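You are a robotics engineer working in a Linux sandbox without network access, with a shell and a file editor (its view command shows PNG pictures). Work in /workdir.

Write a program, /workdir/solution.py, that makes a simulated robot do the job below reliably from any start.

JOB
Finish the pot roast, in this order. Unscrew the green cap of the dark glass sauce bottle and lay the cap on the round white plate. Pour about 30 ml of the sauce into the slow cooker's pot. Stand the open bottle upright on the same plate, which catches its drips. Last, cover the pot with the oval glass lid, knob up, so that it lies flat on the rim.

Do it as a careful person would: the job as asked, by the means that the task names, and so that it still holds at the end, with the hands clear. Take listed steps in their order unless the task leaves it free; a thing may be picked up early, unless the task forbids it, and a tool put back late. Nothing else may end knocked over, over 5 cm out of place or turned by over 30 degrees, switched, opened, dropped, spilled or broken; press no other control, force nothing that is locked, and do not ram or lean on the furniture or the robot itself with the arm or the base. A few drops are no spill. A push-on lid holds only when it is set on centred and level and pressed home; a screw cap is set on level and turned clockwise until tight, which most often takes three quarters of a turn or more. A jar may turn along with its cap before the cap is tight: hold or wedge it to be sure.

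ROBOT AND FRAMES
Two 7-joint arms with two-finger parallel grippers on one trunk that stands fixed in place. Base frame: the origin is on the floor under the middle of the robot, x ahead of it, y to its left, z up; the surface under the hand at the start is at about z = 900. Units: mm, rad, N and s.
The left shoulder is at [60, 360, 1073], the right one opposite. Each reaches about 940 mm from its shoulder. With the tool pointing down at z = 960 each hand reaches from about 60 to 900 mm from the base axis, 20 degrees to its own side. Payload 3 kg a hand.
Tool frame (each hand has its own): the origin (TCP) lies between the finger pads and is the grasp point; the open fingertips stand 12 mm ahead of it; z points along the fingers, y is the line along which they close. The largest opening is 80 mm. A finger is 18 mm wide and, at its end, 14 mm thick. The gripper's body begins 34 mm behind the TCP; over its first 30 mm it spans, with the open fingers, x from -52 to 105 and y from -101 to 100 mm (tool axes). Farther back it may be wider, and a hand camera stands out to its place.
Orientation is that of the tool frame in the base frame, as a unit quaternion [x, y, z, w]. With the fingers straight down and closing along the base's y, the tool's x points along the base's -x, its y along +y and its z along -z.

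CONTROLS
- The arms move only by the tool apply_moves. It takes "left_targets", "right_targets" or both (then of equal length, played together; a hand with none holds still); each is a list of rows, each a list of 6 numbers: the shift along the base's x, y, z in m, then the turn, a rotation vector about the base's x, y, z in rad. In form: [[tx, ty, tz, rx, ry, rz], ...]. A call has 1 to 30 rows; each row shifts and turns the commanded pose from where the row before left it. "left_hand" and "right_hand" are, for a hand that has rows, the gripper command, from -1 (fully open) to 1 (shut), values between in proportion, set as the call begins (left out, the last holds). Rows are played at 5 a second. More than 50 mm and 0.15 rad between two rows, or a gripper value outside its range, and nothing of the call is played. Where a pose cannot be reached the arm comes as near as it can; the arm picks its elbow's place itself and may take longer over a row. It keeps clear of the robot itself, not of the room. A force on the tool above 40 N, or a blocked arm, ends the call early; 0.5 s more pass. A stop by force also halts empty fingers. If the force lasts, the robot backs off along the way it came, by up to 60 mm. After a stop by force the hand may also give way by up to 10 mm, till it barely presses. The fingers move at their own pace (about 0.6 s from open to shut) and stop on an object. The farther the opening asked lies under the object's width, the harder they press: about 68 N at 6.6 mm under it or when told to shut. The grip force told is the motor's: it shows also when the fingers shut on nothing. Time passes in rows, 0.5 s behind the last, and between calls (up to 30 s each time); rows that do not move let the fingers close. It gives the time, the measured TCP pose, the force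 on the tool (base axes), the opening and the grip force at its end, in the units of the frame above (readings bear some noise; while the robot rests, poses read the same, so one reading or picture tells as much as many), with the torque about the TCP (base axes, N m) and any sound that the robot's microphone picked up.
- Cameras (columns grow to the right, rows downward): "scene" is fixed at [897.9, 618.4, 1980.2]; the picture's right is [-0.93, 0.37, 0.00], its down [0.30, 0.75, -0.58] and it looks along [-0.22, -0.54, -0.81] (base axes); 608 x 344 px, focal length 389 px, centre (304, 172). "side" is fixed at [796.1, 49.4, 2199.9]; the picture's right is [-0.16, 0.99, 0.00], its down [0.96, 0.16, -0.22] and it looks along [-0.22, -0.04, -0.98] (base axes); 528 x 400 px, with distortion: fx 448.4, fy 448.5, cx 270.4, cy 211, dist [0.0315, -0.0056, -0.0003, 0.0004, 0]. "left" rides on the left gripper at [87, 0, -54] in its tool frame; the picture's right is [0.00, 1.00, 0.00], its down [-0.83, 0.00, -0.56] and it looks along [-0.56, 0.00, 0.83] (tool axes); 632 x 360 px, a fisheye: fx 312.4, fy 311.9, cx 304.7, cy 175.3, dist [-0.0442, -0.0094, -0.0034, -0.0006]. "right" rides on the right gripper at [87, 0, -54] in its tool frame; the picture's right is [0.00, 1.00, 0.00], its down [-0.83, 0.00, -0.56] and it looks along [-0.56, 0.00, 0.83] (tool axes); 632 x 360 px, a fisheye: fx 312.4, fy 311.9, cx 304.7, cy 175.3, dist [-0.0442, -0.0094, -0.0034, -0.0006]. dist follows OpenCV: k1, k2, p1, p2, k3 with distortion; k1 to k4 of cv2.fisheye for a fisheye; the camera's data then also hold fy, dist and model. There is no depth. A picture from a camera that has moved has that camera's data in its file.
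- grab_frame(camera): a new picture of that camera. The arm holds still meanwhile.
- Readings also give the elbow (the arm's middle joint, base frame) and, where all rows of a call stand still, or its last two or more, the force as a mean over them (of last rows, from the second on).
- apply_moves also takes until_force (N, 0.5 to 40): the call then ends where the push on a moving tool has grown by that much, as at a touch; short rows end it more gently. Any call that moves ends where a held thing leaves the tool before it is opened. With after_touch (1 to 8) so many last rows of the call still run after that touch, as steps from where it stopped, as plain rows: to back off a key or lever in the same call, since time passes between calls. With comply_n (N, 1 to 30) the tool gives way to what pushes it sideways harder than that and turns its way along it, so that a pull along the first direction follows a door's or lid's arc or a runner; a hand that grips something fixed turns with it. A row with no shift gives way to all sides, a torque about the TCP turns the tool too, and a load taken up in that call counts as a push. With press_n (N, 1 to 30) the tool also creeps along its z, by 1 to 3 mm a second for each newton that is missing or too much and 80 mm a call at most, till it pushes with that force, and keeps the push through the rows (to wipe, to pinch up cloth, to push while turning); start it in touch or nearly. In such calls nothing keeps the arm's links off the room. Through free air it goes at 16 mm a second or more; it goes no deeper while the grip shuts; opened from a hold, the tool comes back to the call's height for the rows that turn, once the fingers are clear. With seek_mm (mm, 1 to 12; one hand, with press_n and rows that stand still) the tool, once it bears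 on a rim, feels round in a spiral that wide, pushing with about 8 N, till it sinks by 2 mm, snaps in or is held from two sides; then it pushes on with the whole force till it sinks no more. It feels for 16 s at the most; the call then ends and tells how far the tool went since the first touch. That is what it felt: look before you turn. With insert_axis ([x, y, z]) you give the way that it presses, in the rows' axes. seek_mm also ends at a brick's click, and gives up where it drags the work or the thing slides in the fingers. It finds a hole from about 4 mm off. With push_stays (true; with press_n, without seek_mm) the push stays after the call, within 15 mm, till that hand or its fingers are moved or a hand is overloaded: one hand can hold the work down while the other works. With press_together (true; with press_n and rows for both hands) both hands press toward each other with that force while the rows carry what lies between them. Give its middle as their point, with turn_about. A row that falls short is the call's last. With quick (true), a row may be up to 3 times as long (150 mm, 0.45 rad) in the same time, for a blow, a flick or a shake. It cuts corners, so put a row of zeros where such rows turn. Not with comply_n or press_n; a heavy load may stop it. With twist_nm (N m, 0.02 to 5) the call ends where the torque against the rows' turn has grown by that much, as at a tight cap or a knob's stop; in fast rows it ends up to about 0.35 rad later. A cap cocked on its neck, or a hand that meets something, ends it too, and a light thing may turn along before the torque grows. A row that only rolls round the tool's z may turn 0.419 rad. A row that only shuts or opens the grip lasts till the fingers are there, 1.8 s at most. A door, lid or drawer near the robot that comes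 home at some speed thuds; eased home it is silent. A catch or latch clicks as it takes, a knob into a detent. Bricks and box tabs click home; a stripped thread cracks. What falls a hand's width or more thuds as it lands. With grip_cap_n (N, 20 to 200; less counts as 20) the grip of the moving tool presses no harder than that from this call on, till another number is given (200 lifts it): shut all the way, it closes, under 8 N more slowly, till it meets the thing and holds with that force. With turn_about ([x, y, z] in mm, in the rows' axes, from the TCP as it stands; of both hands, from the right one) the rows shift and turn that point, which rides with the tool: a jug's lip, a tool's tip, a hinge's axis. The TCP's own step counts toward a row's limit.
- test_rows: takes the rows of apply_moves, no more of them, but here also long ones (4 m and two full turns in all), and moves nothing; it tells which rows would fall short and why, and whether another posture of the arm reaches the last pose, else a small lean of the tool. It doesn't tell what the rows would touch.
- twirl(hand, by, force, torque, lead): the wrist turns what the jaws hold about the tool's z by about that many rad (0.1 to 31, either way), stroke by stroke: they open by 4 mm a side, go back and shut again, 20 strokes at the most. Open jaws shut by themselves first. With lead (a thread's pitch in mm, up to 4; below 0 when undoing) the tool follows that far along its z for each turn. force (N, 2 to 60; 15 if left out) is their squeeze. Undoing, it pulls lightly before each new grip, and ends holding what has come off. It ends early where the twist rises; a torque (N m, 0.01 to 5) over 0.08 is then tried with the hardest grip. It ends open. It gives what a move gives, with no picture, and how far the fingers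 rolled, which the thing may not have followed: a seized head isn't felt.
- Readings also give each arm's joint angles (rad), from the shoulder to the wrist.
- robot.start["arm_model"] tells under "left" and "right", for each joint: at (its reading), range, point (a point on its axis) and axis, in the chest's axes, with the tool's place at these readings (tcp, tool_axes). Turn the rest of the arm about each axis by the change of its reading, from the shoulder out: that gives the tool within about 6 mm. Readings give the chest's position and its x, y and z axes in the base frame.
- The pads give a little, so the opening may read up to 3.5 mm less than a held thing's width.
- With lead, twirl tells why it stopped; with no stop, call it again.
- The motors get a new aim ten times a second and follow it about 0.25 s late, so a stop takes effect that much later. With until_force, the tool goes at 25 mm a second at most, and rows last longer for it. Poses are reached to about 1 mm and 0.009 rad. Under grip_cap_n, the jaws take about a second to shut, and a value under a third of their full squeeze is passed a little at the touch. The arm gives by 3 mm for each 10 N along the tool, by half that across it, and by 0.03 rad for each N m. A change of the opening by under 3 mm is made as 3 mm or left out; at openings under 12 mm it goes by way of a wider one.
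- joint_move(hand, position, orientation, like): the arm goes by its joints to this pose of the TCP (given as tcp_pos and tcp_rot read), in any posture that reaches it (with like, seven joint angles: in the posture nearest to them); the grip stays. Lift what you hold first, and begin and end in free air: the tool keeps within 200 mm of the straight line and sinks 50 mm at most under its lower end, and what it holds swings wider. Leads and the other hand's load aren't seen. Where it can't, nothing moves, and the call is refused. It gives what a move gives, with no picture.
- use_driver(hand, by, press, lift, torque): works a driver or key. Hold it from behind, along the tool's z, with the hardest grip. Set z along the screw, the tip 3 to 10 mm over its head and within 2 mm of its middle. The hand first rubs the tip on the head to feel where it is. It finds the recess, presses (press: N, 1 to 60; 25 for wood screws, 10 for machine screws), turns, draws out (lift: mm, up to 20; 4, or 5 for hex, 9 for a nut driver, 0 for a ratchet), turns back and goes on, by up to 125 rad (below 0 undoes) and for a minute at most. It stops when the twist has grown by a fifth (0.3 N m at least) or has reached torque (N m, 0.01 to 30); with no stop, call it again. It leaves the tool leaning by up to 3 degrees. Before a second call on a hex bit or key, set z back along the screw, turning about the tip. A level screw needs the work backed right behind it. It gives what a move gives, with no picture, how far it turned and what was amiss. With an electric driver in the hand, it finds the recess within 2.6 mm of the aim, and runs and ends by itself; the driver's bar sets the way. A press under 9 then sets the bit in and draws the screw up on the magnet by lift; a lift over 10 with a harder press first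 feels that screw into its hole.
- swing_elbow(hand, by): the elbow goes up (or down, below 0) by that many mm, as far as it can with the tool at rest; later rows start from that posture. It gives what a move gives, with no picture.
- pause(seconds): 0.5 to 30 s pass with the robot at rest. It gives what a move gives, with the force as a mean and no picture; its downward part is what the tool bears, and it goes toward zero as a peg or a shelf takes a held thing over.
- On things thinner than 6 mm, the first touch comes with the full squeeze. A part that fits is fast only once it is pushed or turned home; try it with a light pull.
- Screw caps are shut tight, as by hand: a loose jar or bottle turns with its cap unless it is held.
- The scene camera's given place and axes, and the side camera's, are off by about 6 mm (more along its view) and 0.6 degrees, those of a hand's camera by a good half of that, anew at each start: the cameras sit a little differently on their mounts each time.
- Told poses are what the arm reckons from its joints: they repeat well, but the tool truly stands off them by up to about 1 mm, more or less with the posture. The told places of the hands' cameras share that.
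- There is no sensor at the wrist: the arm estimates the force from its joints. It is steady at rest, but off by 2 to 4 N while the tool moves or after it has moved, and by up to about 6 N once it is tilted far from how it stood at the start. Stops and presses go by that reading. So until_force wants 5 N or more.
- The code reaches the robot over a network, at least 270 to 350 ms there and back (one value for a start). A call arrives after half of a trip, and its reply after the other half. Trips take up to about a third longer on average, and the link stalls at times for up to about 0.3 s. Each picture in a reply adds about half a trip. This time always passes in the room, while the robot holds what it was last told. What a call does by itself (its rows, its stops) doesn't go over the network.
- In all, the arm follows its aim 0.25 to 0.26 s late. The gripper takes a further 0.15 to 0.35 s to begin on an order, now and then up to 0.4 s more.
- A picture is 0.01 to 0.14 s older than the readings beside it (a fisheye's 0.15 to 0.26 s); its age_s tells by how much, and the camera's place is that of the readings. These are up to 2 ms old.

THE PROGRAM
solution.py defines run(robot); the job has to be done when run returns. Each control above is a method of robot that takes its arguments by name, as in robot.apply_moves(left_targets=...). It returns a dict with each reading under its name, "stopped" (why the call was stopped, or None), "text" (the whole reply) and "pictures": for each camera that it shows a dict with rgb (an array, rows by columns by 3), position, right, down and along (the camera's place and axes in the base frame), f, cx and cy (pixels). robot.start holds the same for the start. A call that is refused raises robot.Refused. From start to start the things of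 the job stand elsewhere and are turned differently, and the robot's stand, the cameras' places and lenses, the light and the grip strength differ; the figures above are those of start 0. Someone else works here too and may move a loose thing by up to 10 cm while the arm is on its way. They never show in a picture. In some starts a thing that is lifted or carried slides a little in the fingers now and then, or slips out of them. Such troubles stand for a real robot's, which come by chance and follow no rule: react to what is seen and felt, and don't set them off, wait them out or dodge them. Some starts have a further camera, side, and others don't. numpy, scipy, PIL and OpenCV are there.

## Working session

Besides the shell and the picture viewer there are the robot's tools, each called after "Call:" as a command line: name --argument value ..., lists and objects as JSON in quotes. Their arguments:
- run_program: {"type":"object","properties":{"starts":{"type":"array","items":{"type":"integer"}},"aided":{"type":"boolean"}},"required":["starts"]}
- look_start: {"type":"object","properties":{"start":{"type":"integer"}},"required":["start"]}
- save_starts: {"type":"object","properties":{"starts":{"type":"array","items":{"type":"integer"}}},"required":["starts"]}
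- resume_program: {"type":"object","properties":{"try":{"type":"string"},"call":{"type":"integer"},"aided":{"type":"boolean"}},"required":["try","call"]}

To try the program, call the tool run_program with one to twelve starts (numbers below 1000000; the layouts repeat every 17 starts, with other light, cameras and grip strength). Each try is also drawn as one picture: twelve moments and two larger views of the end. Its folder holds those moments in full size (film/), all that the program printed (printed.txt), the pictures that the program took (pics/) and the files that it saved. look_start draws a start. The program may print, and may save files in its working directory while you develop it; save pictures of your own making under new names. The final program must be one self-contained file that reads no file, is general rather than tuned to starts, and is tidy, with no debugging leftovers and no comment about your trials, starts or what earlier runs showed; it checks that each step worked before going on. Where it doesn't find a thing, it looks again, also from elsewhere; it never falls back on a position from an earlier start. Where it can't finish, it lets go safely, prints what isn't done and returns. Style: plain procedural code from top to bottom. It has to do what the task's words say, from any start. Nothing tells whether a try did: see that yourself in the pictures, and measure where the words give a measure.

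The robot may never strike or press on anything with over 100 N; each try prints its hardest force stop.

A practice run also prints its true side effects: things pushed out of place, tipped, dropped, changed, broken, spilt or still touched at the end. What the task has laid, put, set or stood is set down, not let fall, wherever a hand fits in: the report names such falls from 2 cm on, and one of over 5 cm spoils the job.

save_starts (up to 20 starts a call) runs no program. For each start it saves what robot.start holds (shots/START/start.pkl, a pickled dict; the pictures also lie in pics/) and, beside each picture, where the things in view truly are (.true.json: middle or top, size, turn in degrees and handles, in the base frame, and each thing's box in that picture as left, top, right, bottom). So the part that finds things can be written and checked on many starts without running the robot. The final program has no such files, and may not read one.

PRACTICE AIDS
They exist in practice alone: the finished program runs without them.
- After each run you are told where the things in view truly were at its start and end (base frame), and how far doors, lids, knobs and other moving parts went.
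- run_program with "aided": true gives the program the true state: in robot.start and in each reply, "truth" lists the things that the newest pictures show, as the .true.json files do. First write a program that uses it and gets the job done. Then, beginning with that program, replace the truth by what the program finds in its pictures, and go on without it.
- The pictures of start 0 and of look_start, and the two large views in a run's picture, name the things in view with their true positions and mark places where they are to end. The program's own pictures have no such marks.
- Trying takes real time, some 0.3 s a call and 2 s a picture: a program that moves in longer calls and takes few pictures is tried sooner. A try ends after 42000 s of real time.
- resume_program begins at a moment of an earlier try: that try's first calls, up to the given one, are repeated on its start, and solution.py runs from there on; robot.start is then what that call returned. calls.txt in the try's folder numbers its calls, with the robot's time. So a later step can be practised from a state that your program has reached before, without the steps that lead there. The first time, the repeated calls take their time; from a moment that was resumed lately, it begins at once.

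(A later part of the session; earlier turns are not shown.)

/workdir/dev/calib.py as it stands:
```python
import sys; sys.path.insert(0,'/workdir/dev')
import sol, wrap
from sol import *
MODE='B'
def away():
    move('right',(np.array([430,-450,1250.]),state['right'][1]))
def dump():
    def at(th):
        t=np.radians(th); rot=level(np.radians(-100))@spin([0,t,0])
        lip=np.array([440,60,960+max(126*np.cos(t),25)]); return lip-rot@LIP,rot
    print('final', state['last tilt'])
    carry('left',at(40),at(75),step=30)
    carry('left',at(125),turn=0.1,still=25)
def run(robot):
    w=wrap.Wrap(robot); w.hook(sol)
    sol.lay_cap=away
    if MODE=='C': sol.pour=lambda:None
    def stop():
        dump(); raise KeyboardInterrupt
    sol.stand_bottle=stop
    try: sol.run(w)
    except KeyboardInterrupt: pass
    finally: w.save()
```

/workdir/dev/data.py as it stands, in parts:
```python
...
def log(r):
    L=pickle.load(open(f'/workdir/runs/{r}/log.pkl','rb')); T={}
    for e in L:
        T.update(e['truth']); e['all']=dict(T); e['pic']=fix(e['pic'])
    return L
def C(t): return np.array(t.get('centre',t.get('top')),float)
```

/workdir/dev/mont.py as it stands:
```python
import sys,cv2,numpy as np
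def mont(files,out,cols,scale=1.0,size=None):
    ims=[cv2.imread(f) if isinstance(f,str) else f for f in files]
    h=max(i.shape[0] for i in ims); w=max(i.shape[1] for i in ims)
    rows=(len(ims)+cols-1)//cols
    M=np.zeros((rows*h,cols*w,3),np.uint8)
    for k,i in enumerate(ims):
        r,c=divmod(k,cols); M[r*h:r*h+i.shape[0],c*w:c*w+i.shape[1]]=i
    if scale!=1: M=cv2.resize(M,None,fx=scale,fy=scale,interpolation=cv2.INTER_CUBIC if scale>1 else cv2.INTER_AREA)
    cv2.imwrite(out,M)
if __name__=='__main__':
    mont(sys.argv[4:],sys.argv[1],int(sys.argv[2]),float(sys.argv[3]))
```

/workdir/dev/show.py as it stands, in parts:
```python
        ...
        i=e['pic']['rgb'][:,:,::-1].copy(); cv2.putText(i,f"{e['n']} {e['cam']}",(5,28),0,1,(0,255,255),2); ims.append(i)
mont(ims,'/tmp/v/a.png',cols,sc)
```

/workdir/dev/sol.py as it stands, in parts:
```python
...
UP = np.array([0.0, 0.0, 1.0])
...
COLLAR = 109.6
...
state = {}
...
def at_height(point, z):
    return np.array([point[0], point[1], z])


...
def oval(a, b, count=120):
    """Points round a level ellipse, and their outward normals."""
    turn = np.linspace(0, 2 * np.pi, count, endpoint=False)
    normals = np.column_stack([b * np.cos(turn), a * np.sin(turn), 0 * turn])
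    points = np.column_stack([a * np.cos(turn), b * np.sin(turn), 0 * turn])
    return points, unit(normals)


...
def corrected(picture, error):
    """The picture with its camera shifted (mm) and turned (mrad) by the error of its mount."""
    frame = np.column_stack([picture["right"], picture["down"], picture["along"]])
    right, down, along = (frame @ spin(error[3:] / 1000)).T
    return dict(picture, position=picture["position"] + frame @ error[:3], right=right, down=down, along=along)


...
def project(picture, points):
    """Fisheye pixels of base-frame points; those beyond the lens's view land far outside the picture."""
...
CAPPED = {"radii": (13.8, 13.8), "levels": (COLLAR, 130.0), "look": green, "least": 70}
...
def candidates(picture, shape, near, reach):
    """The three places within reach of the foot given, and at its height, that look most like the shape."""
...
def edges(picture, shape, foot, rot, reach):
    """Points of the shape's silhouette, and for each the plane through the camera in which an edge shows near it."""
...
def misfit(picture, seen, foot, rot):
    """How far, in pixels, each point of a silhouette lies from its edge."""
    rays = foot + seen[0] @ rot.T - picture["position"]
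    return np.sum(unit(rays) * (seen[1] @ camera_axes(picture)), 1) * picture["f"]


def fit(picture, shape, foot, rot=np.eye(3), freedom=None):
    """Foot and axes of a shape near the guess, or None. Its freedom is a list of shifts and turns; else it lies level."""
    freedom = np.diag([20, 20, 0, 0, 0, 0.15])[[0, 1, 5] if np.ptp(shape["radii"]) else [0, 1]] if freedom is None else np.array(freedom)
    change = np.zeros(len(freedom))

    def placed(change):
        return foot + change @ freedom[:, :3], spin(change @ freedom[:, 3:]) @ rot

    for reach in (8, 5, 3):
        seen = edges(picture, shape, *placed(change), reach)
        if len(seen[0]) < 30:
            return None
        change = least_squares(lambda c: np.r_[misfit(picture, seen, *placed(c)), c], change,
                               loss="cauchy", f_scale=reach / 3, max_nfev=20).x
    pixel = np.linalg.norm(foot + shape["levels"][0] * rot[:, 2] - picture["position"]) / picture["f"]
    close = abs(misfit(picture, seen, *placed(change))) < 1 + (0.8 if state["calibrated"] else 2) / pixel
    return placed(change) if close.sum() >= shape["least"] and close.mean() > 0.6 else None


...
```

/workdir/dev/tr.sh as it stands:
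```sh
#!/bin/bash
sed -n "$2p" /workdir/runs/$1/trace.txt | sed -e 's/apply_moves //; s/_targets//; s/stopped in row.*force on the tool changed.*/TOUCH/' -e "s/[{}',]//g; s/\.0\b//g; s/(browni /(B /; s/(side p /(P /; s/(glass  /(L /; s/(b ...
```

Call:
run_program --starts '[17,18,19,20,21,22,23,24,25,26]' --aided true

```text
start 17: the program ran to its end; ended at 218 s after 142 calls; force stops 0; side effects: browning tipped; spilled 35 ml or g; browning is still touched; browning/cap is still touched; something was spilt; picture: runs/021_start17/film.png
truly, at the start (base frame, mm): browning sauce bottle middle [507.0, 220.0, 963.0], turned -44.0 degrees; side plate middle [450.0, -194.0, 910.0], turned 1.0 degrees; slow cooker pot middle [800.0, 200.0, 1036.0], turned -90.0 degrees; glass lid middle [792.0, -246.0, 938.0], turned -2.0 degrees; pot rim top [800.0, 200.0, 1092.0], turned -90.0 degrees; bottle cap middle [507.0, 220.0, 1021.0], turned -44.0 degrees; onion piece middle [719.0, 204.0, 1066.0], turned -6.0 degrees; onion piece middle [724.0, 277.0, 1065.0], turned -162.0 degrees; onion piece middle [744.0, 182.0, 1066.0], turned -128.0 degrees; heat dial middle [636.0, 245.0, 972.0], turned to -60.0 degrees (shut -60.0, open 60.0); onion piece middle [745.0, 314.0, 1065.0], turned -9.0 degrees; onion piece middle [758.0, 140.0, 1065.0], turned -114.0 degrees; onion piece middle [743.0, 85.0, 1066.0], turned -67.0 degrees; onion piece middle [773.0, 297.0, 1067.0], turned -43.0 degrees
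truly, at the end (base frame, mm): browning sauce bottle middle [450.0, 107.0, 1031.0], turned 40.0 degrees; side plate middle [450.0, -194.0, 910.0], turned 1.0 degrees; slow cooker pot middle [800.0, 200.0, 1036.0], turned -90.0 degrees; glass lid middle [792.0, -246.0, 938.0], turned -2.0 degrees; pot rim top [800.0, 200.0, 1092.0], turned -90.0 degrees; bottle cap middle [427.0, -449.0, 1243.0], turned -139.0 degrees; heat dial middle [636.0, 245.0, 972.0], turned to -60.0 degrees (shut -60.0, open 60.0); onion piece middle [704.0, 165.0, 1066.0], turned -68.0 degrees; onion piece middle [716.0, 114.0, 1066.0], turned -73.0 degrees; garlic bit middle [728.0, 97.0, 1068.0], turned -72.0 degrees; onion piece middle [725.0, 152.0, 1065.0], turned -118.0 degrees; garlic bit middle [735.0, 117.0, 1068.0], turned -158.0 degrees; garlic bit middle [736.0, 131.0, 1068.0], turned -67.0 degrees; carrot slice middle [727.0, 183.0, 1064.0], turned -122.0 degrees; onion piece middle [719.0, 204.0, 1066.0], turned -6.0 degrees; onion piece middle [740.0, 147.0, 1066.0], turned -33.0 degrees
truly, parts that move: heat dial turns from -60 (shut) to 60 (open) degrees: -60 at the start, -60 to -60 on the way, -60 at the end; crockery cupboard drawer slides from 0 (shut) to 475 (open) mm: 0 at the start, 0 to 0 on the way, 0 at the end; timer key slides from 0 (shut) to 2 (open) mm: -0 at the start, -0 to -0 on the way, -0 at the end; clear key slides from 0 (shut) to 2 (open) mm: -0 at the start, -0 to -0 on the way, -0 at the end
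final 91.74552995326255

start 18: the program ran to its end; ended at 212 s after 132 calls; force stops 0; side effects: browning tipped; spilled 49 ml or g; browning is still touched; browning/cap is still touched; something was spilt; picture: runs/021_start18/film.png
truly, at the start (base frame, mm): browning sauce bottle middle [517.0, 292.0, 963.0], turned -144.0 degrees; side plate middle [470.0, -374.0, 910.0], turned 168.0 degrees; slow cooker pot middle [800.0, 150.0, 1036.0], turned -90.0 degrees; glass lid middle [792.0, -296.0, 938.0], turned -2.0 degrees; pot rim top [800.0, 150.0, 1092.0], turned -90.0 degrees; bottle cap middle [517.0, 292.0, 1021.0], turned -144.0 degrees
truly, at the end (base frame, mm): browning sauce bottle middle [450.0, 105.0, 1030.0], turned 147.0 degrees; side plate middle [470.0, -374.0, 910.0], turned 168.0 degrees; slow cooker pot middle [800.0, 150.0, 1036.0], turned -90.0 degrees; glass lid middle [792.0, -296.0, 938.0], turned -2.0 degrees; pot rim top [800.0, 150.0, 1092.0], turned -90.0 degrees; bottle cap middle [429.0, -450.0, 1245.0], turned 143.0 degrees; heat dial middle [636.0, 195.0, 972.0], turned to -60.0 degrees (shut -60.0, open 60.0); onion piece middle [704.0, 115.0, 1066.0], turned -68.0 degrees; onion piece middle [715.0, 64.0, 1066.0], turned -67.0 degrees; onion piece middle [719.0, 154.0, 1067.0], turned -6.0 degrees; onion piece middle [725.0, 102.0, 1066.0], turned -117.0 degrees; carrot slice middle [727.0, 133.0, 1064.0], turned -122.0 degrees; garlic bit middle [728.0, 47.0, 1068.0], turned -72.0 degrees; garlic bit middle [732.0, 67.0, 1068.0], turned -131.0 degrees; garlic bit middle [736.0, 81.0, 1068.0], turned -48.0 degrees; onion piece middle [741.0, 99.0, 1066.0], turned -44.0 degrees
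truly, parts that move: heat dial turns from -60 (shut) to 60 (open) degrees: -60 at the start, -60 to -60 on the way, -60 at the end; crockery cupboard drawer slides from 0 (shut) to 475 (open) mm: 0 at the start, 0 to 0 on the way, 0 at the end; dial turns from 0 (shut) to 355 (open) degrees: 0 at the start, 0 to 0 on the way, 0 at the end; timer key slides from 0 (shut) to 2 (open) mm: -0 at the start, -0 to -0 on the way, -0 at the end; clear key slides from 0 (shut) to 2 (open) mm: -0 at the start, -0 to -0 on the way, -0 at the end
final 88.77532085789241

start 19: the program crashed; ended at 249 s after 154 calls; force stops 1, the hardest at 48 N; side effects: none; picture: runs/021_start19/film.png
truly, at the start (base frame, mm): browning sauce bottle middle [342.0, 216.0, 963.0], turned 129.0 degrees; side plate middle [389.0, -235.0, 910.0], turned 0.0 degrees; slow cooker pot middle [700.0, 150.0, 1036.0], turned -90.0 degrees; glass lid middle [692.0, -296.0, 938.0], turned -2.0 degrees; pot rim top [700.0, 150.0, 1092.0], turned -90.0 degrees; bottle cap middle [342.0, 216.0, 1021.0], turned 129.0 degrees; onion piece middle [624.0, 227.0, 1065.0], turned -162.0 degrees; onion piece middle [619.0, 154.0, 1066.0], turned -6.0 degrees; onion piece middle [678.0, 279.0, 1066.0], turned -82.0 degrees; onion piece middle [644.0, 132.0, 1066.0], turned -128.0 degrees; heat dial middle [536.0, 195.0, 972.0], turned to -60.0 degrees (shut -60.0, open 60.0)
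truly, at the end (base frame, mm): browning sauce bottle middle [397.0, 31.0, 963.0], turned 139.0 degrees; side plate middle [389.0, -235.0, 910.0], turned 0.0 degrees; slow cooker pot middle [702.0, 149.0, 1036.0], turned -90.0 degrees; glass lid middle [692.0, -296.0, 938.0], turned -2.0 degrees; pot rim top [702.0, 149.0, 1092.0], turned -90.0 degrees
truly, parts that move: heat dial turns from -60 (shut) to 60 (open) degrees: -60 at the start, -60 to -60 on the way, -60 at the end; timer key slides from 0 (shut) to 2 (open) mm: -0 at the start, -0 to -0 on the way, -0 at the end; clear key slides from 0 (shut) to 2 (open) mm: -0 at the start, -0 to -0 on the way, -0 at the end
final 91.54000846893824
138 Trying to stand the bottle on the plate: the left arm was stopped
final 91.54000846893824
Traceback (most recent call last):
  File "solution.py", line 21, in run
    try: sol.run(w)
         ~~~~~~~^^^
  File "/workdir/dev/sol.py", line 905, in run
    step()
    ~~~~^^
  File "solution.py", line 19, in stop
    dump(); raise KeyboardInterrupt
    ~~~~^^
  File "solution.py", line 12, in dump
    carry('left',at(40),at(75),step=30)
    ~~~~~^^^^^^^^^^^^^^^^^^^^^^^^^^^^^^
  File "/workdir/dev/sol.py", line 315, in carry
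    load = state["loads"][hand]
           ~~~~~~~~~~~~~~^^^^^^
KeyError: 'left'

start 20: the program ran to its end; ended at 241 s after 153 calls; force stops 0; side effects: browning tipped; browning/cap on the floor; spilled 36 ml or g; browning is still touched; something was spilt; picture: runs/021_start20/film.png
truly, at the start (base frame, mm): browning sauce bottle middle [457.0, 241.0, 963.0], turned -90.0 degrees; side plate middle [439.0, -207.0, 910.0], turned -86.0 degrees; slow cooker pot middle [750.0, 200.0, 1036.0], turned -90.0 degrees; glass lid middle [742.0, -246.0, 938.0], turned -2.0 degrees; pot rim top [750.0, 200.0, 1092.0], turned -90.0 degrees; onion piece middle [695.0, 314.0, 1065.0], turned -9.0 degrees; onion piece middle [674.0, 277.0, 1065.0], turned -162.0 degrees; onion piece middle [728.0, 329.0, 1066.0], turned -82.0 degrees; onion piece middle [669.0, 204.0, 1066.0], turned -6.0 degrees; bottle cap middle [457.0, 241.0, 1021.0], turned -90.0 degrees; onion piece middle [694.0, 182.0, 1066.0], turned -128.0 degrees; heat dial middle [586.0, 245.0, 972.0], turned to -60.0 degrees (shut -60.0, open 60.0); carrot slice middle [820.0, 269.0, 1064.0], turned -58.0 degrees; onion piece middle [708.0, 140.0, 1065.0], turned -114.0 degrees; beef roast middle [749.0, 225.0, 1026.0], turned -91.0 degrees; celery slice middle [829.0, 225.0, 1066.0], turned -145.0 degrees
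truly, at the end (base frame, mm): browning sauce bottle middle [448.0, 107.0, 1031.0], turned 103.0 degrees; side plate middle [439.0, -207.0, 910.0], turned -86.0 degrees; slow cooker pot middle [750.0, 200.0, 1036.0], turned -90.0 degrees; glass lid middle [742.0, -246.0, 938.0], turned -2.0 degrees; pot rim top [750.0, 200.0, 1092.0], turned -90.0 degrees; heat dial middle [586.0, 245.0, 972.0], turned to -60.0 degrees (shut -60.0, open 60.0); onion piece middle [654.0, 165.0, 1066.0], turned -68.0 degrees; onion piece middle [664.0, 114.0, 1067.0], turned -68.0 degrees; garlic bit middle [678.0, 97.0, 1068.0], turned -68.0 degrees; onion piece middle [675.0, 152.0, 1066.0], turned -118.0 degrees; garlic bit middle [684.0, 117.0, 1068.0], turned -159.0 degrees; garlic bit middle [686.0, 131.0, 1068.0], turned -48.0 degrees; carrot slice middle [677.0, 183.0, 1064.0], turned -122.0 degrees; onion piece middle [690.0, 84.0, 1067.0], turned -63.0 degrees; onion piece middle [669.0, 204.0, 1066.0], turned -6.0 degrees; onion piece middle [690.0, 147.0, 1066.0], turned -35.0 degrees
truly, parts that move: heat dial turns from -60 (shut) to 60 (open) degrees: -60 at the start, -60 to -60 on the way, -60 at the end; timer key slides from 0 (shut) to 2 (open) mm: -0 at the start, -0 to -0 on the way, -0 at the end; clear key slides from 0 (shut) to 2 (open) mm: -0 at the start, -0 to -0 on the way, -0 at the end
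83 Trying to lay the cap on the plate: the cap is not in the right hand's grip
final 91.67417952695723

start 21: the program ran to its end; ended at 321 s after 197 calls; force stops 0; side effects: browning tipped; spilled 46 ml or g; browning is still touched; browning/cap is still touched; something was spilt; picture: runs/021_start21/film.png
truly, at the start (base frame, mm): browning sauce bottle middle [348.0, 218.0, 963.0], turned 70.0 degrees; side plate middle [415.0, -133.0, 910.0], turned 1.0 degrees; slow cooker pot middle [750.0, 200.0, 1036.0], turned -90.0 degrees; glass lid middle [742.0, -246.0, 938.0], turned -2.0 degrees; pot rim top [750.0, 200.0, 1092.0], turned -90.0 degrees; onion piece middle [674.0, 277.0, 1065.0], turned -162.0 degrees; onion piece middle [669.0, 204.0, 1066.0], turned -6.0 degrees; onion piece middle [728.0, 329.0, 1066.0], turned -82.0 degrees; onion piece middle [758.0, 68.0, 1065.0], turned -150.0 degrees; onion piece middle [708.0, 140.0, 1065.0], turned -114.0 degrees; bottle cap middle [348.0, 218.0, 1021.0], turned 70.0 degrees; onion piece middle [694.0, 182.0, 1066.0], turned -128.0 degrees; onion piece middle [776.0, 85.0, 1065.0], turned -88.0 degrees; celery slice middle [779.0, 104.0, 1066.0], turned -87.0 degrees
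truly, at the end (base frame, mm): browning sauce bottle middle [448.0, 107.0, 1030.0], turned -77.0 degrees; side plate middle [415.0, -133.0, 910.0], turned 1.0 degrees; slow cooker pot middle [750.0, 200.0, 1036.0], turned -90.0 degrees; glass lid middle [742.0, -246.0, 938.0], turned -2.0 degrees; pot rim top [750.0, 200.0, 1092.0], turned -90.0 degrees; bottle cap middle [430.0, -449.0, 1245.0], turned 45.0 degrees; heat dial middle [586.0, 245.0, 972.0], turned to -60.0 degrees (shut -60.0, open 60.0); onion piece middle [654.0, 165.0, 1066.0], turned -68.0 degrees; onion piece middle [665.0, 114.0, 1066.0], turned -67.0 degrees; garlic bit middle [678.0, 97.0, 1068.0], turned -72.0 degrees; onion piece middle [675.0, 152.0, 1066.0], turned -118.0 degrees; garlic bit middle [684.0, 117.0, 1068.0], turned -166.0 degrees; garlic bit middle [686.0, 131.0, 1068.0], turned -48.0 degrees; carrot slice middle [677.0, 183.0, 1064.0], turned -122.0 degrees; onion piece middle [690.0, 102.0, 1066.0], turned -105.0 degrees; onion piece middle [669.0, 204.0, 1066.0], turned -6.0 degrees
truly, parts that move: heat dial turns from -60 (shut) to 60 (open) degrees: -60 at the start, -60 to -60 on the way, -60 at the end; clear key slides from 0 (shut) to 2 (open) mm: -0 at the start, -0 to -0 on the way, -0 at the end; timer key slides from 0 (shut) to 2 (open) mm: -0 at the start, -0 to -0 on the way, -0 at the end
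35 Trying to unscrew the cap: the bottle is no longer where it was
54 Trying to unscrew the cap: the bottle is no longer where it was
73 Trying to unscrew the cap: the bottle is no longer where it was
final 89.56014987853172

start 22: the program ran to its end; ended at 207 s after 126 calls; force stops 0; side effects: browning tipped; spilled 56 ml or g; browning is still touched; browning/cap is still touched; something was spilt; picture: runs/021_start22/film.png
truly, at the start (base frame, mm): browning sauce bottle middle [351.0, 83.0, 963.0], turned -97.0 degrees; side plate middle [415.0, -251.0, 910.0], turned -145.0 degrees; slow cooker pot middle [750.0, 150.0, 1036.0], turned -90.0 degrees; glass lid middle [742.0, -296.0, 938.0], turned -2.0 degrees; pot rim top [750.0, 150.0, 1092.0], turned -90.0 degrees; onion piece middle [669.0, 154.0, 1066.0], turned -6.0 degrees; onion piece middle [674.0, 227.0, 1065.0], turned -162.0 degrees; onion piece middle [694.0, 132.0, 1066.0], turned -128.0 degrees; bottle cap middle [351.0, 83.0, 1021.0], turned -97.0 degrees; onion piece middle [708.0, 90.0, 1065.0], turned -114.0 degrees; onion piece middle [728.0, 279.0, 1066.0], turned -82.0 degrees; heat dial middle [586.0, 195.0, 972.0], turned to -60.0 degrees (shut -60.0, open 60.0); beef roast middle [749.0, 175.0, 1026.0], turned -91.0 degrees; onion piece middle [758.0, 18.0, 1065.0], turned -150.0 degrees; celery slice middle [780.0, 53.0, 1066.0], turned -87.0 degrees; onion piece middle [796.0, 73.0, 1065.0], turned -45.0 degrees
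truly, at the end (base frame, mm): browning sauce bottle middle [449.0, 104.0, 1028.0], turned 67.0 degrees; side plate middle [415.0, -251.0, 910.0], turned -145.0 degrees; slow cooker pot middle [750.0, 150.0, 1036.0], turned -90.0 degrees; glass lid middle [742.0, -296.0, 938.0], turned -2.0 degrees; pot rim top [750.0, 150.0, 1092.0], turned -90.0 degrees; bottle cap middle [431.0, -451.0, 1246.0], turned -166.0 degrees; heat dial middle [586.0, 195.0, 972.0], turned to -60.0 degrees (shut -60.0, open 60.0); onion piece middle [654.0, 115.0, 1066.0], turned -68.0 degrees; onion piece middle [665.0, 64.0, 1066.0], turned -67.0 degrees; onion piece middle [674.0, 102.0, 1066.0], turned -119.0 degrees; onion piece middle [669.0, 154.0, 1066.0], turned -6.0 degrees; carrot slice middle [677.0, 133.0, 1064.0], turned -122.0 degrees; garlic bit middle [678.0, 47.0, 1068.0], turned -71.0 degrees; garlic bit middle [685.0, 67.0, 1068.0], turned -159.0 degrees; garlic bit middle [686.0, 81.0, 1068.0], turned -49.0 degrees; onion piece middle [689.0, 97.0, 1066.0], turned -22.0 degrees
truly, parts that move: heat dial turns from -60 (shut) to 60 (open) degrees: -60 at the start, -60 to -60 on the way, -60 at the end; crockery cupboard drawer slides from 0 (shut) to 475 (open) mm: 0 at the start, 0 to 0 on the way, 0 at the end; timer key slides from 0 (shut) to 2 (open) mm: -0 at the start, -0 to -0 on the way, -0 at the end; clear key slides from 0 (shut) to 2 (open) mm: -0 at the start, -0 to -0 on the way, -0 at the end
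final 87.0232139302733

start 23: the program ran to its end; ended at 222 s after 146 calls; force stops 0; side effects: browning tipped; spilled 30 ml or g; browning is still touched; browning/cap is still touched; something was spilt; picture: runs/021_start23/film.png
truly, at the start (base frame, mm): browning sauce bottle middle [440.0, 158.0, 963.0], turned -112.0 degrees; side plate middle [414.0, -164.0, 910.0], turned -129.0 degrees; slow cooker pot middle [750.0, 100.0, 1036.0], turned -90.0 degrees; glass lid middle [742.0, -346.0, 938.0], turned -2.0 degrees; pot rim top [750.0, 100.0, 1092.0], turned -90.0 degrees; bottle cap middle [440.0, 158.0, 1021.0], turned -112.0 degrees; onion piece middle [693.0, -15.0, 1066.0], turned -67.0 degrees; onion piece middle [674.0, 177.0, 1065.0], turned -162.0 degrees; onion piece middle [708.0, 40.0, 1065.0], turned -114.0 degrees; onion piece middle [695.0, 214.0, 1065.0], turned -9.0 degrees; onion piece middle [758.0, -32.0, 1065.0], turned -150.0 degrees; onion piece middle [697.0, 202.0, 1065.0], turned -1.0 degrees; onion piece middle [727.0, 36.0, 1066.0], turned -120.0 degrees; onion piece middle [669.0, 104.0, 1066.0], turned -6.0 degrees; onion piece middle [694.0, 82.0, 1066.0], turned -128.0 degrees; onion piece middle [776.0, -15.0, 1065.0], turned -88.0 degrees
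truly, at the end (base frame, mm): browning sauce bottle middle [450.0, 104.0, 1029.0], turned 114.0 degrees; side plate middle [414.0, -164.0, 910.0], turned -129.0 degrees; slow cooker pot middle [750.0, 100.0, 1036.0], turned -90.0 degrees; glass lid middle [742.0, -346.0, 938.0], turned -2.0 degrees; pot rim top [750.0, 100.0, 1092.0], turned -90.0 degrees; bottle cap middle [431.0, -451.0, 1246.0], turned 168.0 degrees; heat dial middle [586.0, 145.0, 972.0], turned to -60.0 degrees (shut -60.0, open 60.0); onion piece middle [654.0, 65.0, 1066.0], turned -68.0 degrees; onion piece middle [669.0, 104.0, 1066.0], turned -6.0 degrees; carrot slice middle [677.0, 83.0, 1064.0], turned -122.0 degrees; onion piece middle [675.0, 52.0, 1066.0], turned -118.0 degrees; onion piece middle [665.0, 14.0, 1066.0], turned -68.0 degrees; onion piece middle [674.0, 177.0, 1066.0], turned -162.0 degrees; onion piece middle [689.0, 66.0, 1066.0], turned -57.0 degrees; onion piece middle [694.0, 82.0, 1067.0], turned -128.0 degrees; garlic bit middle [686.0, 31.0, 1068.0], turned -48.0 degrees
truly, parts that move: heat dial turns from -60 (shut) to 60 (open) degrees: -60 at the start, -60 to -60 on the way, -60 at the end; clear key slides from 0 (shut) to 2 (open) mm: -0 at the start, -0 to -0 on the way, -0 at the end; timer key slides from 0 (shut) to 2 (open) mm: -0 at the start, -0 to -0 on the way, -0 at the end
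final 93.11334343995364

start 24: the program ran to its end; ended at 212 s after 140 calls; force stops 0; side effects: browning tipped; spilled 34 ml or g; browning is still touched; browning/cap is still touched; something was spilt; picture: runs/021_start24/film.png
truly, at the start (base frame, mm): browning sauce bottle middle [434.0, 246.0, 963.0], turned -159.0 degrees; side plate middle [461.0, -101.0, 910.0], turned 89.0 degrees; slow cooker pot middle [750.0, 150.0, 1036.0], turned -90.0 degrees; glass lid middle [742.0, -296.0, 938.0], turned -2.0 degrees; pot rim top [750.0, 150.0, 1092.0], turned -90.0 degrees; onion piece middle [674.0, 227.0, 1065.0], turned -162.0 degrees; onion piece middle [728.0, 279.0, 1066.0], turned -82.0 degrees; onion piece middle [669.0, 154.0, 1066.0], turned -6.0 degrees; bottle cap middle [434.0, 246.0, 1021.0], turned -159.0 degrees; onion piece middle [694.0, 132.0, 1066.0], turned -128.0 degrees; onion piece middle [708.0, 90.0, 1065.0], turned -114.0 degrees; heat dial middle [586.0, 195.0, 972.0], turned to -60.0 degrees (shut -60.0, open 60.0); carrot slice middle [820.0, 219.0, 1064.0], turned -58.0 degrees; beef roast middle [749.0, 175.0, 1026.0], turned -91.0 degrees; onion piece middle [796.0, 73.0, 1065.0], turned -45.0 degrees; onion piece middle [843.0, 132.0, 1065.0], turned -48.0 degrees
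truly, at the end (base frame, mm): browning sauce bottle middle [449.0, 106.0, 1029.0], turned 158.0 degrees; side plate middle [461.0, -101.0, 910.0], turned 89.0 degrees; slow cooker pot middle [750.0, 150.0, 1036.0], turned -90.0 degrees; glass lid middle [742.0, -296.0, 938.0], turned -2.0 degrees; pot rim top [750.0, 150.0, 1092.0], turned -90.0 degrees; bottle cap middle [429.0, -448.0, 1242.0], turned 116.0 degrees; heat dial middle [586.0, 195.0, 972.0], turned to -60.0 degrees (shut -60.0, open 60.0); onion piece middle [654.0, 115.0, 1066.0], turned -68.0 degrees; onion piece middle [665.0, 64.0, 1066.0], turned -67.0 degrees; onion piece middle [675.0, 102.0, 1066.0], turned -118.0 degrees; onion piece middle [669.0, 154.0, 1066.0], turned -6.0 degrees; carrot slice middle [677.0, 133.0, 1064.0], turned -122.0 degrees; garlic bit middle [677.0, 48.0, 1068.0], turned -37.0 degrees; garlic bit middle [686.0, 81.0, 1068.0], turned -48.0 degrees; garlic bit middle [684.0, 67.0, 1068.0], turned -159.0 degrees; onion piece middle [689.0, 116.0, 1066.0], turned -57.0 degrees
truly, parts that move: heat dial turns from -60 (shut) to 60 (open) degrees: -60 at the start, -60 to -60 on the way, -60 at the end; clear key slides from 0 (shut) to 2 (open) mm: -0 at the start, -0 to -0 on the way, -0 at the end; timer key slides from 0 (shut) to 2 (open) mm: -0 at the start, -0 to -0 on the way, -0 at the end
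final 91.49593781905659

start 25: the program crashed; ended at 256 s after 152 calls; force stops 1, the hardest at 40 N; side effects: none; picture: runs/021_start25/film.png
truly, at the start (base frame, mm): browning sauce bottle middle [395.0, 227.0, 963.0], turned -27.0 degrees; side plate middle [358.0, -192.0, 910.0], turned 92.0 degrees; slow cooker pot middle [700.0, 200.0, 1036.0], turned -90.0 degrees; glass lid middle [692.0, -246.0, 938.0], turned -2.0 degrees; pot rim top [700.0, 200.0, 1092.0], turned -90.0 degrees; onion piece middle [624.0, 277.0, 1065.0], turned -162.0 degrees; onion piece middle [619.0, 204.0, 1066.0], turned -6.0 degrees; onion piece middle [644.0, 182.0, 1066.0], turned -128.0 degrees; onion piece middle [678.0, 329.0, 1066.0], turned -82.0 degrees; bottle cap middle [395.0, 227.0, 1021.0], turned -27.0 degrees; onion piece middle [658.0, 140.0, 1065.0], turned -114.0 degrees; heat dial middle [536.0, 245.0, 972.0], turned to -60.0 degrees (shut -60.0, open 60.0); beef roast middle [699.0, 225.0, 1026.0], turned -91.0 degrees; onion piece middle [746.0, 123.0, 1065.0], turned -45.0 degrees; carrot slice middle [770.0, 269.0, 1064.0], turned -58.0 degrees; onion piece middle [767.0, 134.0, 1067.0], turned -35.0 degrees
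truly, at the end (base frame, mm): browning sauce bottle middle [381.0, 31.0, 963.0], turned -32.0 degrees; side plate middle [360.0, -192.0, 910.0], turned 92.0 degrees; slow cooker pot middle [702.0, 201.0, 1036.0], turned -90.0 degrees; glass lid middle [692.0, -246.0, 938.0], turned -2.0 degrees; pot rim top [702.0, 201.0, 1092.0], turned -90.0 degrees; onion piece middle [619.0, 205.0, 1067.0], turned -6.0 degrees
truly, parts that move: heat dial turns from -60 (shut) to 60 (open) degrees: -60 at the start, -60 to -60 on the way, -60 at the end; timer key slides from 0 (shut) to 2 (open) mm: -0 at the start, -0 to -0 on the way, -0 at the end; clear key slides from 0 (shut) to 2 (open) mm: -0 at the start, -0 to -0 on the way, -0 at the end
final 90.64671227004081
136 Trying to stand the bottle on the plate: the left arm was stopped
final 90.64671227004081
Traceback (most recent call last):
  File "solution.py", line 21, in run
    try: sol.run(w)
         ~~~~~~~^^^
  File "/workdir/dev/sol.py", line 905, in run
    step()
    ~~~~^^
  File "solution.py", line 19, in stop
    dump(); raise KeyboardInterrupt
    ~~~~^^
  File "solution.py", line 12, in dump
    carry('left',at(40),at(75),step=30)
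    ~~~~~^^^^^^^^^^^^^^^^^^^^^^^^^^^^^^
  File "/workdir/dev/sol.py", line 315, in carry
    load = state["loads"][hand]
           ~~~~~~~~~~~~~~^^^^^^
KeyError: 'left'

start 26: the program crashed; ended at 275 s after 159 calls; force stops 0; side effects: none; picture: runs/021_start26/film.png
truly, at the start (base frame, mm): browning sauce bottle middle [553.0, -61.0, 963.0], turned -175.0 degrees; side plate middle [378.0, -167.0, 910.0], turned 108.0 degrees; slow cooker pot middle [750.0, 100.0, 1036.0], turned -90.0 degrees; glass lid middle [742.0, -346.0, 938.0], turned -2.0 degrees; pot rim top [750.0, 100.0, 1092.0], turned -90.0 degrees; onion piece middle [669.0, 104.0, 1066.0], turned -6.0 degrees; onion piece middle [674.0, 177.0, 1065.0], turned -162.0 degrees; bottle cap middle [553.0, -61.0, 1021.0], turned -175.0 degrees; onion piece middle [694.0, 82.0, 1066.0], turned -128.0 degrees; onion piece middle [708.0, 40.0, 1065.0], turned -114.0 degrees; onion piece middle [728.0, 229.0, 1066.0], turned -82.0 degrees; heat dial middle [586.0, 145.0, 972.0], turned to -60.0 degrees (shut -60.0, open 60.0)
truly, at the end (base frame, mm): browning sauce bottle middle [432.0, 33.0, 963.0], turned -171.0 degrees; side plate middle [378.0, -167.0, 910.0], turned 108.0 degrees; slow cooker pot middle [750.0, 100.0, 1036.0], turned -90.0 degrees; glass lid middle [742.0, -346.0, 938.0], turned -2.0 degrees; pot rim top [750.0, 100.0, 1092.0], turned -90.0 degrees
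truly, parts that move: heat dial turns from -60 (shut) to 60 (open) degrees: -60 at the start, -60 to -60 on the way, -60 at the end; clear key slides from 0 (shut) to 2 (open) mm: -0 at the start, -0 to -0 on the way, -0 at the end; timer key slides from 0 (shut) to 2 (open) mm: -0 at the start, -0 to -0 on the way, -0 at the end
final 86.42778764394066
148 Trying to stand the bottle on the plate: the cap is not in the right hand's grip
final 86.42778764394066
Traceback (most recent call last):
  File "solution.py", line 21, in run
    try: sol.run(w)
         ~~~~~~~^^^
  File "/workdir/dev/sol.py", line 905, in run
    step()
    ~~~~^^
  File "solution.py", line 19, in stop
    dump(); raise KeyboardInterrupt
    ~~~~^^
  File "solution.py", line 12, in dump
    carry('left',at(40),at(75),step=30)
    ~~~~~^^^^^^^^^^^^^^^^^^^^^^^^^^^^^^
  File "/workdir/dev/sol.py", line 315, in carry
    load = state["loads"][hand]
           ~~~~~~~~~~~~~~^^^^^^
KeyError: 'left'
```

```bash
cd /workdir; dev/tr.sh 021_start20 '85,100' 330; echo; grep -n "^14[4-9] \|^15[0-2] " runs/021_start26/trace.txt | cut -c1-330; echo; grep -n "^13[5-9] " runs/021_start19/trace.txt | cut -c1-330
```

```text
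77 142.9 right: 9 r [430 26.8 1059.9] F[2.3 -0.7 -1.7] gap 26.6/36.2 q[0.39 -0.03 0.41 2.13 0.01 1.03 -1.27]  
78 144.6 right: 4 r [429.3 26.9 1064.5] F[1.9 -2.1 -3.7] gap 26.6/36 q[0.39 -0.04 0.41 2.12 0.01 1.05 -1.27]  
79 146.7 right: 6 until_force: 12 r [429.2 27.3 1094.9] F[-0.3 -0.9 -3.8] gap 26.6/36.4 q[0.39 -0.06 0.41 2.07 0.02 1.12 -1.28]  
80 148.3 right: 4 r [428.8 -32.3 1109.8] F[0.2 -0.6 -2.8] gap 26.6/36.1 q[0.36 -0.2 0.34 2.18 0.07 1.16 -1.4]  
81 pic left [(B [430 28 989] -100 0) (P [439 -207 910] -86 0) (L [742 -246 938] -2 0) (C [428 -32 1101] -133 0)]
# cap_is_on False
82 152.3 right: 12 r [428.7 -450.8 1252.6] F[-1.7 -1 -2.8] gap 15.5/0.2 q[0.11 -0.57 -0.25 2.14 -0.13 1.56 -2.17] stopped in row 12 (right hand): the held thing left the tool; the commanded pose is now the measured one heard: thud stopped in row 12 (right hand): the held thing left the tool; the commanded pose is now the measure
83 154.1 pause seconds: 1 l [429.4 29.2 992.7] F[1 2.9 -1.8] gap 45.4/66.3 q[0.06 0.1 0.29 2.59 1.88 1.4 0.43]  heard: thud thud thud thud
# Trying to lay the cap on the plate: the cap is not in the right hands grip
84 pic scene [(B [430 28 989] -100 0) (P [439 -207 910] -86 0) (L [742 -246 938] -2 0)]
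85 156.5 right: 2 right_hand: -0.25 r [428.8 -450.7 1252.7] F[-1.5 -0.6 -2.7] gap 50.4/0.1 q[0.11 -0.57 -0.25 2.14 -0.14 1.56 -2.17]  
86 158.3 right: 5 r [430.5 -503.5 1339.8] F[-0.6 0 -2.6] gap 50.4/0 q[-0.01 -0.44 -0.25 1.8 -0.11 1.76 -1.82]  
87 159.7 right: 3 r [429.8 -449.9 1249.9] F[-0.5 -1.9 0.2] gap 50.4/0.1 q[0.02 -0.56 -0.18 2.15 -0.1 1.55 -1.71]  
88 165.4 left: 24 l [717.8 170.5 1171.5] F[-0.5 2.8 -1.4] gap 45.4/66.5 q[0.01 0.43 0.06 1.36 0.85 1.51 1.33]  
89 pic left [(B [718 173 1168] -113 40) (P [439 -207 910] -86 0) (L [742 -246 938] -2 0)]
# neck_in_hand [45.5  0.8 -2.2]

176:144 233.1 apply_moves {'left_targets': 27} l [721.6, 84.9, 1146.3] F[2.4, 1.6, -0.4] gap 45.7/63.5 q[0.39, 0.57, 0.01, 1.05, -0.02, 1.52, 1.8]  
177:145 236.3 apply_moves {'left_targets': 12} l [717.0, 60.0, 1177.9] F[0.6, 1.8, -2.1] gap 45.7/63.3 q[-0.01, 0.5, 0.27, 1.35, 0.95, 1.36, 1.39]  
178:146 239.6 apply_moves {'left_targets': 12} l [430.8, 200.0, 1214.4] F[-1.8, 1.7, -2.0] gap 45.5/61.5 q[-0.28, -0.5, 0.11, 2.58, 1.46, 1.71, 1.04]  
179:147 243.3 apply_moves {'left_targets': 18} l [449.8, 117.1, 995.3] F[1.1, 2.1, -0.5] gap 45.5/61.1 q[-0.26, -0.25, 0.72, 2.51, 0.7, 0.85, 1.37] stopped in row 15 (right hand): the held thing left the tool; the commanded pose is now the measured one {'heard': 'thud', 'stopped in row 15 (right hand)': 'the held thing left the 
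180:148 245.2 pause {'seconds': 1} l [449.6, 116.3, 995.4] F[1.1, 2.3, -0.8] gap 45.5/60.9 q[-0.26, -0.25, 0.72, 2.51, 0.7, 0.85, 1.37]  
182:149 pic scene [('browni', [450.0, 120.0, 994.0], 173.0, 68), ('side p', [378.0, -167.0, 910.0], 108.0, 0), ('glass ', [742.0, -346.0, 938.0], -2.0, 0)]
183:150 248.1 apply_moves {'right_targets': 2, 'right_hand': -0.25} r [429.3, -447.5, 1253.1] F[-0.3, 0.0, -1.5] gap 49.9/0.0 q[0.24, -0.59, -0.34, 2.14, -0.18, 1.57, -2.11]  
184:151 249.9 apply_moves {'right_targets': 5} r [429.1, -502.0, 1343.6] F[-0.5, -0.2, -2.3] gap 49.9/0.1 q[0.13, -0.46, -0.34, 1.8, -0.15, 1.77, -1.78]  
185:152 254.3 apply_moves {'left_targets': 18} l [431.6, 175.1, 1054.1] F[0.6, 3.2, -1.7] gap 45.5/61.2 q[-0.33, -0.08, 0.26, 2.56, 1.34, 1.67, 0.63]  

174:135 195.6 apply_moves {'left_targets': 28} l [669.2, 135.4, 1153.2] F[-0.9, -1.0, -2.6] gap 45.0/61.8 q[0.33, 0.29, 0.04, 1.48, -0.04, 1.38, 1.77]  
175:136 199.1 apply_moves {'left_targets': 13} l [664.4, 111.8, 1179.4] F[-2.0, -1.5, -0.5] gap 45.0/61.9 q[-0.01, 0.29, 0.14, 1.65, 1.11, 1.45, 1.22]  
176:137 202.3 apply_moves {'left_targets': 12} l [378.3, 200.5, 1215.7] F[-1.0, -3.3, 0.5] gap 45.0/62.0 q[-0.15, -0.67, -0.04, 2.74, 1.47, 1.71, 1.06]  
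177:138 205.1 apply_moves {'left_targets': 18} l [441.5, 116.8, 1034.2] F[0.7, -3.2, -1.1] gap 45.0/61.5 q[-0.07, -0.26, 0.35, 2.56, 1.21, 1.11, 0.93] stopped in row 10 (left hand): the force on the tool passed its limit at 48 N (the readings are from after the stop); the commanded pose is now the measured one {'stops so far': '
179:139 pic scene [('browni', [442.0, 118.0, 1031.0], 135.0, 37), ('side p', [389.0, -235.0, 910.0], 0.0, 0), ('glass ', [692.0, -296.0, 938.0], -2.0, 0), ('bottle', [429.0, -450.0, 1240.0], 67.0, 0)]
```

```bash
cd /workdir && for s in 17 18 19 20 21 22 23 24 25 26; do echo -n "$s: "; grep "falling_sauce" runs/021_start$s/trace.txt | tail -4 | awk '{printf "%s@%s ",$3,$5}'; echo; done; echo; grep -v "^#" runs/021_start21/trace.txt | sed -n 28,78p | grep "pic" | cut -c1-200
```

```text
17: 0@84.39 0@84.88 0@85.28 17@85.99 
18: 0@81.14 0@81.65 0@82.64 46@83.02 
19: 0@83.75 0@84.32 0@84.98 295@85.79 
20: 0@84.06 0@84.79 0@85.25 133@85.92 
21: 0@81.92 0@82.67 0@83.22 12@83.81 
22: 0@79.62 7@80.39 1@80.68 12@81.27 
23: 0@85.48 6@85.86 0@86.26 45@87.15 
24: 0@83.45 0@84.42 0@85.01 111@85.74 
25: 0@83.00 0@83.57 8@84.23 89@84.89 
26: 0@78.87 0@79.44 0@80.01 14@80.67 

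33 pic left [('browni', [348.0, 218.0, 963.0], 70.0, 0), ('side p', [415.0, -133.0, 910.0], 1.0, 0), ('glass ', [742.0, -246.0, 938.0], -2.0, 0), ('bottle', [348.0, 218.0, 1021.0], 70.0, 0)]
35 pic left [('browni', [348.0, 218.0, 963.0], 70.0, 0), ('side p', [415.0, -133.0, 910.0], 1.0, 0), ('glass ', [742.0, -246.0, 938.0], -2.0, 0), ('bottle', [348.0, 218.0, 1021.0], 70.0, 0)]
44 pic left [('browni', [348.0, 218.0, 963.0], 70.0, 0), ('side p', [415.0, -133.0, 910.0], 1.0, 0), ('glass ', [742.0, -246.0, 938.0], -2.0, 0), ('bottle', [348.0, 218.0, 1021.0], 70.0, 0)]
46 pic right [('browni', [348.0, 218.0, 963.0], 70.0, 0), ('side p', [415.0, -133.0, 910.0], 1.0, 0), ('glass ', [742.0, -246.0, 938.0], -2.0, 0), ('bottle', [348.0, 218.0, 1021.0], 70.0, 0)]
52 pic left [('browni', [348.0, 218.0, 963.0], 70.0, 0), ('side p', [415.0, -133.0, 910.0], 1.0, 0), ('glass ', [742.0, -246.0, 938.0], -2.0, 0), ('bottle', [348.0, 218.0, 1021.0], 70.0, 0)]
54 pic left [('browni', [348.0, 218.0, 963.0], 70.0, 0), ('side p', [415.0, -133.0, 910.0], 1.0, 0), ('glass ', [742.0, -246.0, 938.0], -2.0, 0), ('bottle', [348.0, 218.0, 1021.0], 70.0, 0)]
63 pic left [('browni', [348.0, 218.0, 963.0], 70.0, 0), ('side p', [415.0, -133.0, 910.0], 1.0, 0), ('glass ', [742.0, -246.0, 938.0], -2.0, 0), ('bottle', [348.0, 218.0, 1021.0], 70.0, 0)]
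65 pic right [('browni', [348.0, 218.0, 963.0], 70.0, 0), ('side p', [415.0, -133.0, 910.0], 1.0, 0), ('glass ', [742.0, -246.0, 938.0], -2.0, 0), ('bottle', [348.0, 218.0, 1021.0], 70.0, 0)]
71 pic left [('browni', [348.0, 218.0, 963.0], 70.0, 0), ('side p', [415.0, -133.0, 910.0], 1.0, 0), ('glass ', [742.0, -246.0, 938.0], -2.0, 0), ('bottle', [348.0, 218.0, 1021.0], 70.0, 0)]
73 pic left [('browni', [348.0, 218.0, 963.0], 70.0, 0), ('side p', [415.0, -133.0, 910.0], 1.0, 0), ('glass ', [742.0, -246.0, 938.0], -2.0, 0), ('bottle', [348.0, 218.0, 1021.0], 70.0, 0)]
```

```bash
cd /workdir && cat dev/data.py dev/show.py; cat > /tmp/t8.py <<'E'
import sys; sys.path.insert(0,'/workdir/dev')
from sol import *; import sol; from data import *
np.set_printoptions(precision=1,suppress=True,linewidth=170)
state['calibrated']=True
ims=[]
for e in log('021_start21'):
    if e['n'] in (33,35,54,73,92,94):
        pic=corrected(e['pic'],e['mount']); b=C(e['all']['browning sauce bottle']); foot=at_height(b,900)
        im=pic['rgb'][:,:,::-1].copy()
        for g in candidates(pic,CAPPED,foot,20):
            seen=edges(pic,CAPPED,*g,8); print(e['n'],g[0]-foot,len(seen[0]),fit(pic,CAPPED,*g) is not None)
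        seen=edges(pic,CAPPED,foot,np.eye(3),5); print('  true',len(seen[0]),np.percentile(abs(misfit(pic,seen,foot,np.eye(3))),[25,50,75,90]))
        for z in (COLLAR,130):
            for p in project(pic,foot+z*UP+oval(13.8,13.8,30)[0]): cv2.circle(im,tuple(int(v) for v in p),0,(0,0,255),-1)
        ims.append(im)
cv2.imwrite('/tmp/v/a.png',np.vstack([np.hstack(ims[:2]),np.hstack(ims[2:4])]))
E
OMP_NUM_THREADS=1 timeout 200 python3 /tmp/t8.py
```

```text
import pickle,json,glob,numpy as np
def fix(p): return {k:(np.array(v) if isinstance(v,list) else v) for k,v in p.items()}
def shots():
    for d in sorted(glob.glob('/workdir/shots/*'),key=lambda s:int(s.split('/')[-1])):
        s=int(d.split('/')[-1]); D=pickle.load(open(d+'/start.pkl','rb')); T={}
        for f in glob.glob(d+'/pics/*.true.json'):
            for t in json.load(open(f))['things']: T[t['name']]=t
        yield s,{c:fix(p) for c,p in D['pictures'].items()},T
def log(r):
    L=pickle.load(open(f'/workdir/runs/{r}/log.pkl','rb')); T={}
    for e in L:
        T.update(e['truth']); e['all']=dict(T); e['pic']=fix(e['pic'])
    return L
def C(t): return np.array(t.get('centre',t.get('top')),float)
import sys,pickle,cv2,numpy as np; sys.path.insert(0,'/workdir/dev')
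from mont import mont
log=pickle.load(open(sys.argv[1]+'/log.pkl','rb')); cols=int(sys.argv[2]); sc=float(sys.argv[3]); ns=[int(a) for a in sys.argv[4:]]
ims=[]
for e in log:
    if not ns or e['n'] in ns:
        i=e['pic']['rgb'][:,:,::-1].copy(); cv2.putText(i,f"{e['n']} {e['cam']}",(5,28),0,1,(0,255,255),2); ims.append(i)
mont(ims,'/tmp/v/a.png',cols,sc)
33 [2.5 5.  0. ] 120 True
33 [-20. -20.   0.] 16 False
33 [-20. -20.   0.] 16 False
  true 120 [0.6 0.7 1.4 4. ]
35 [2.5 7.5 0. ] 120 False
35 [ -2.5 -20.    0. ] 68 False
35 [-20. -20.   0.] 37 False
  true 105 [ 0.5  9.3 10.4 10.7]
54 [2.5 7.5 0. ] 120 False
54 [ -2.5 -20.    0. ] 69 False
54 [-20. -20.   0.] 42 False
  true 109 [ 1.2  8.8 10.6 11.8]
73 [0. 5. 0.] 120 False
73 [-20. -20.   0.] 49 False
73 [-20. -20.   0.] 49 False
  true 120 [ 2.   4.  10.4 10.5]
92 [0.  7.5 0. ] 120 True
92 [ -2.5 -20.    0. ] 69 False
92 [-20. -20.   0.] 32 False
  true 102 [ 0.6  9.4 10.6 10.8]
94 [0. 5. 0.] 110 True
94 [-20. -20.   0.] 56 False
94 [-20. -20.   0.] 56 False
  true 106 [0.6 0.8 2.6 3.8]
```

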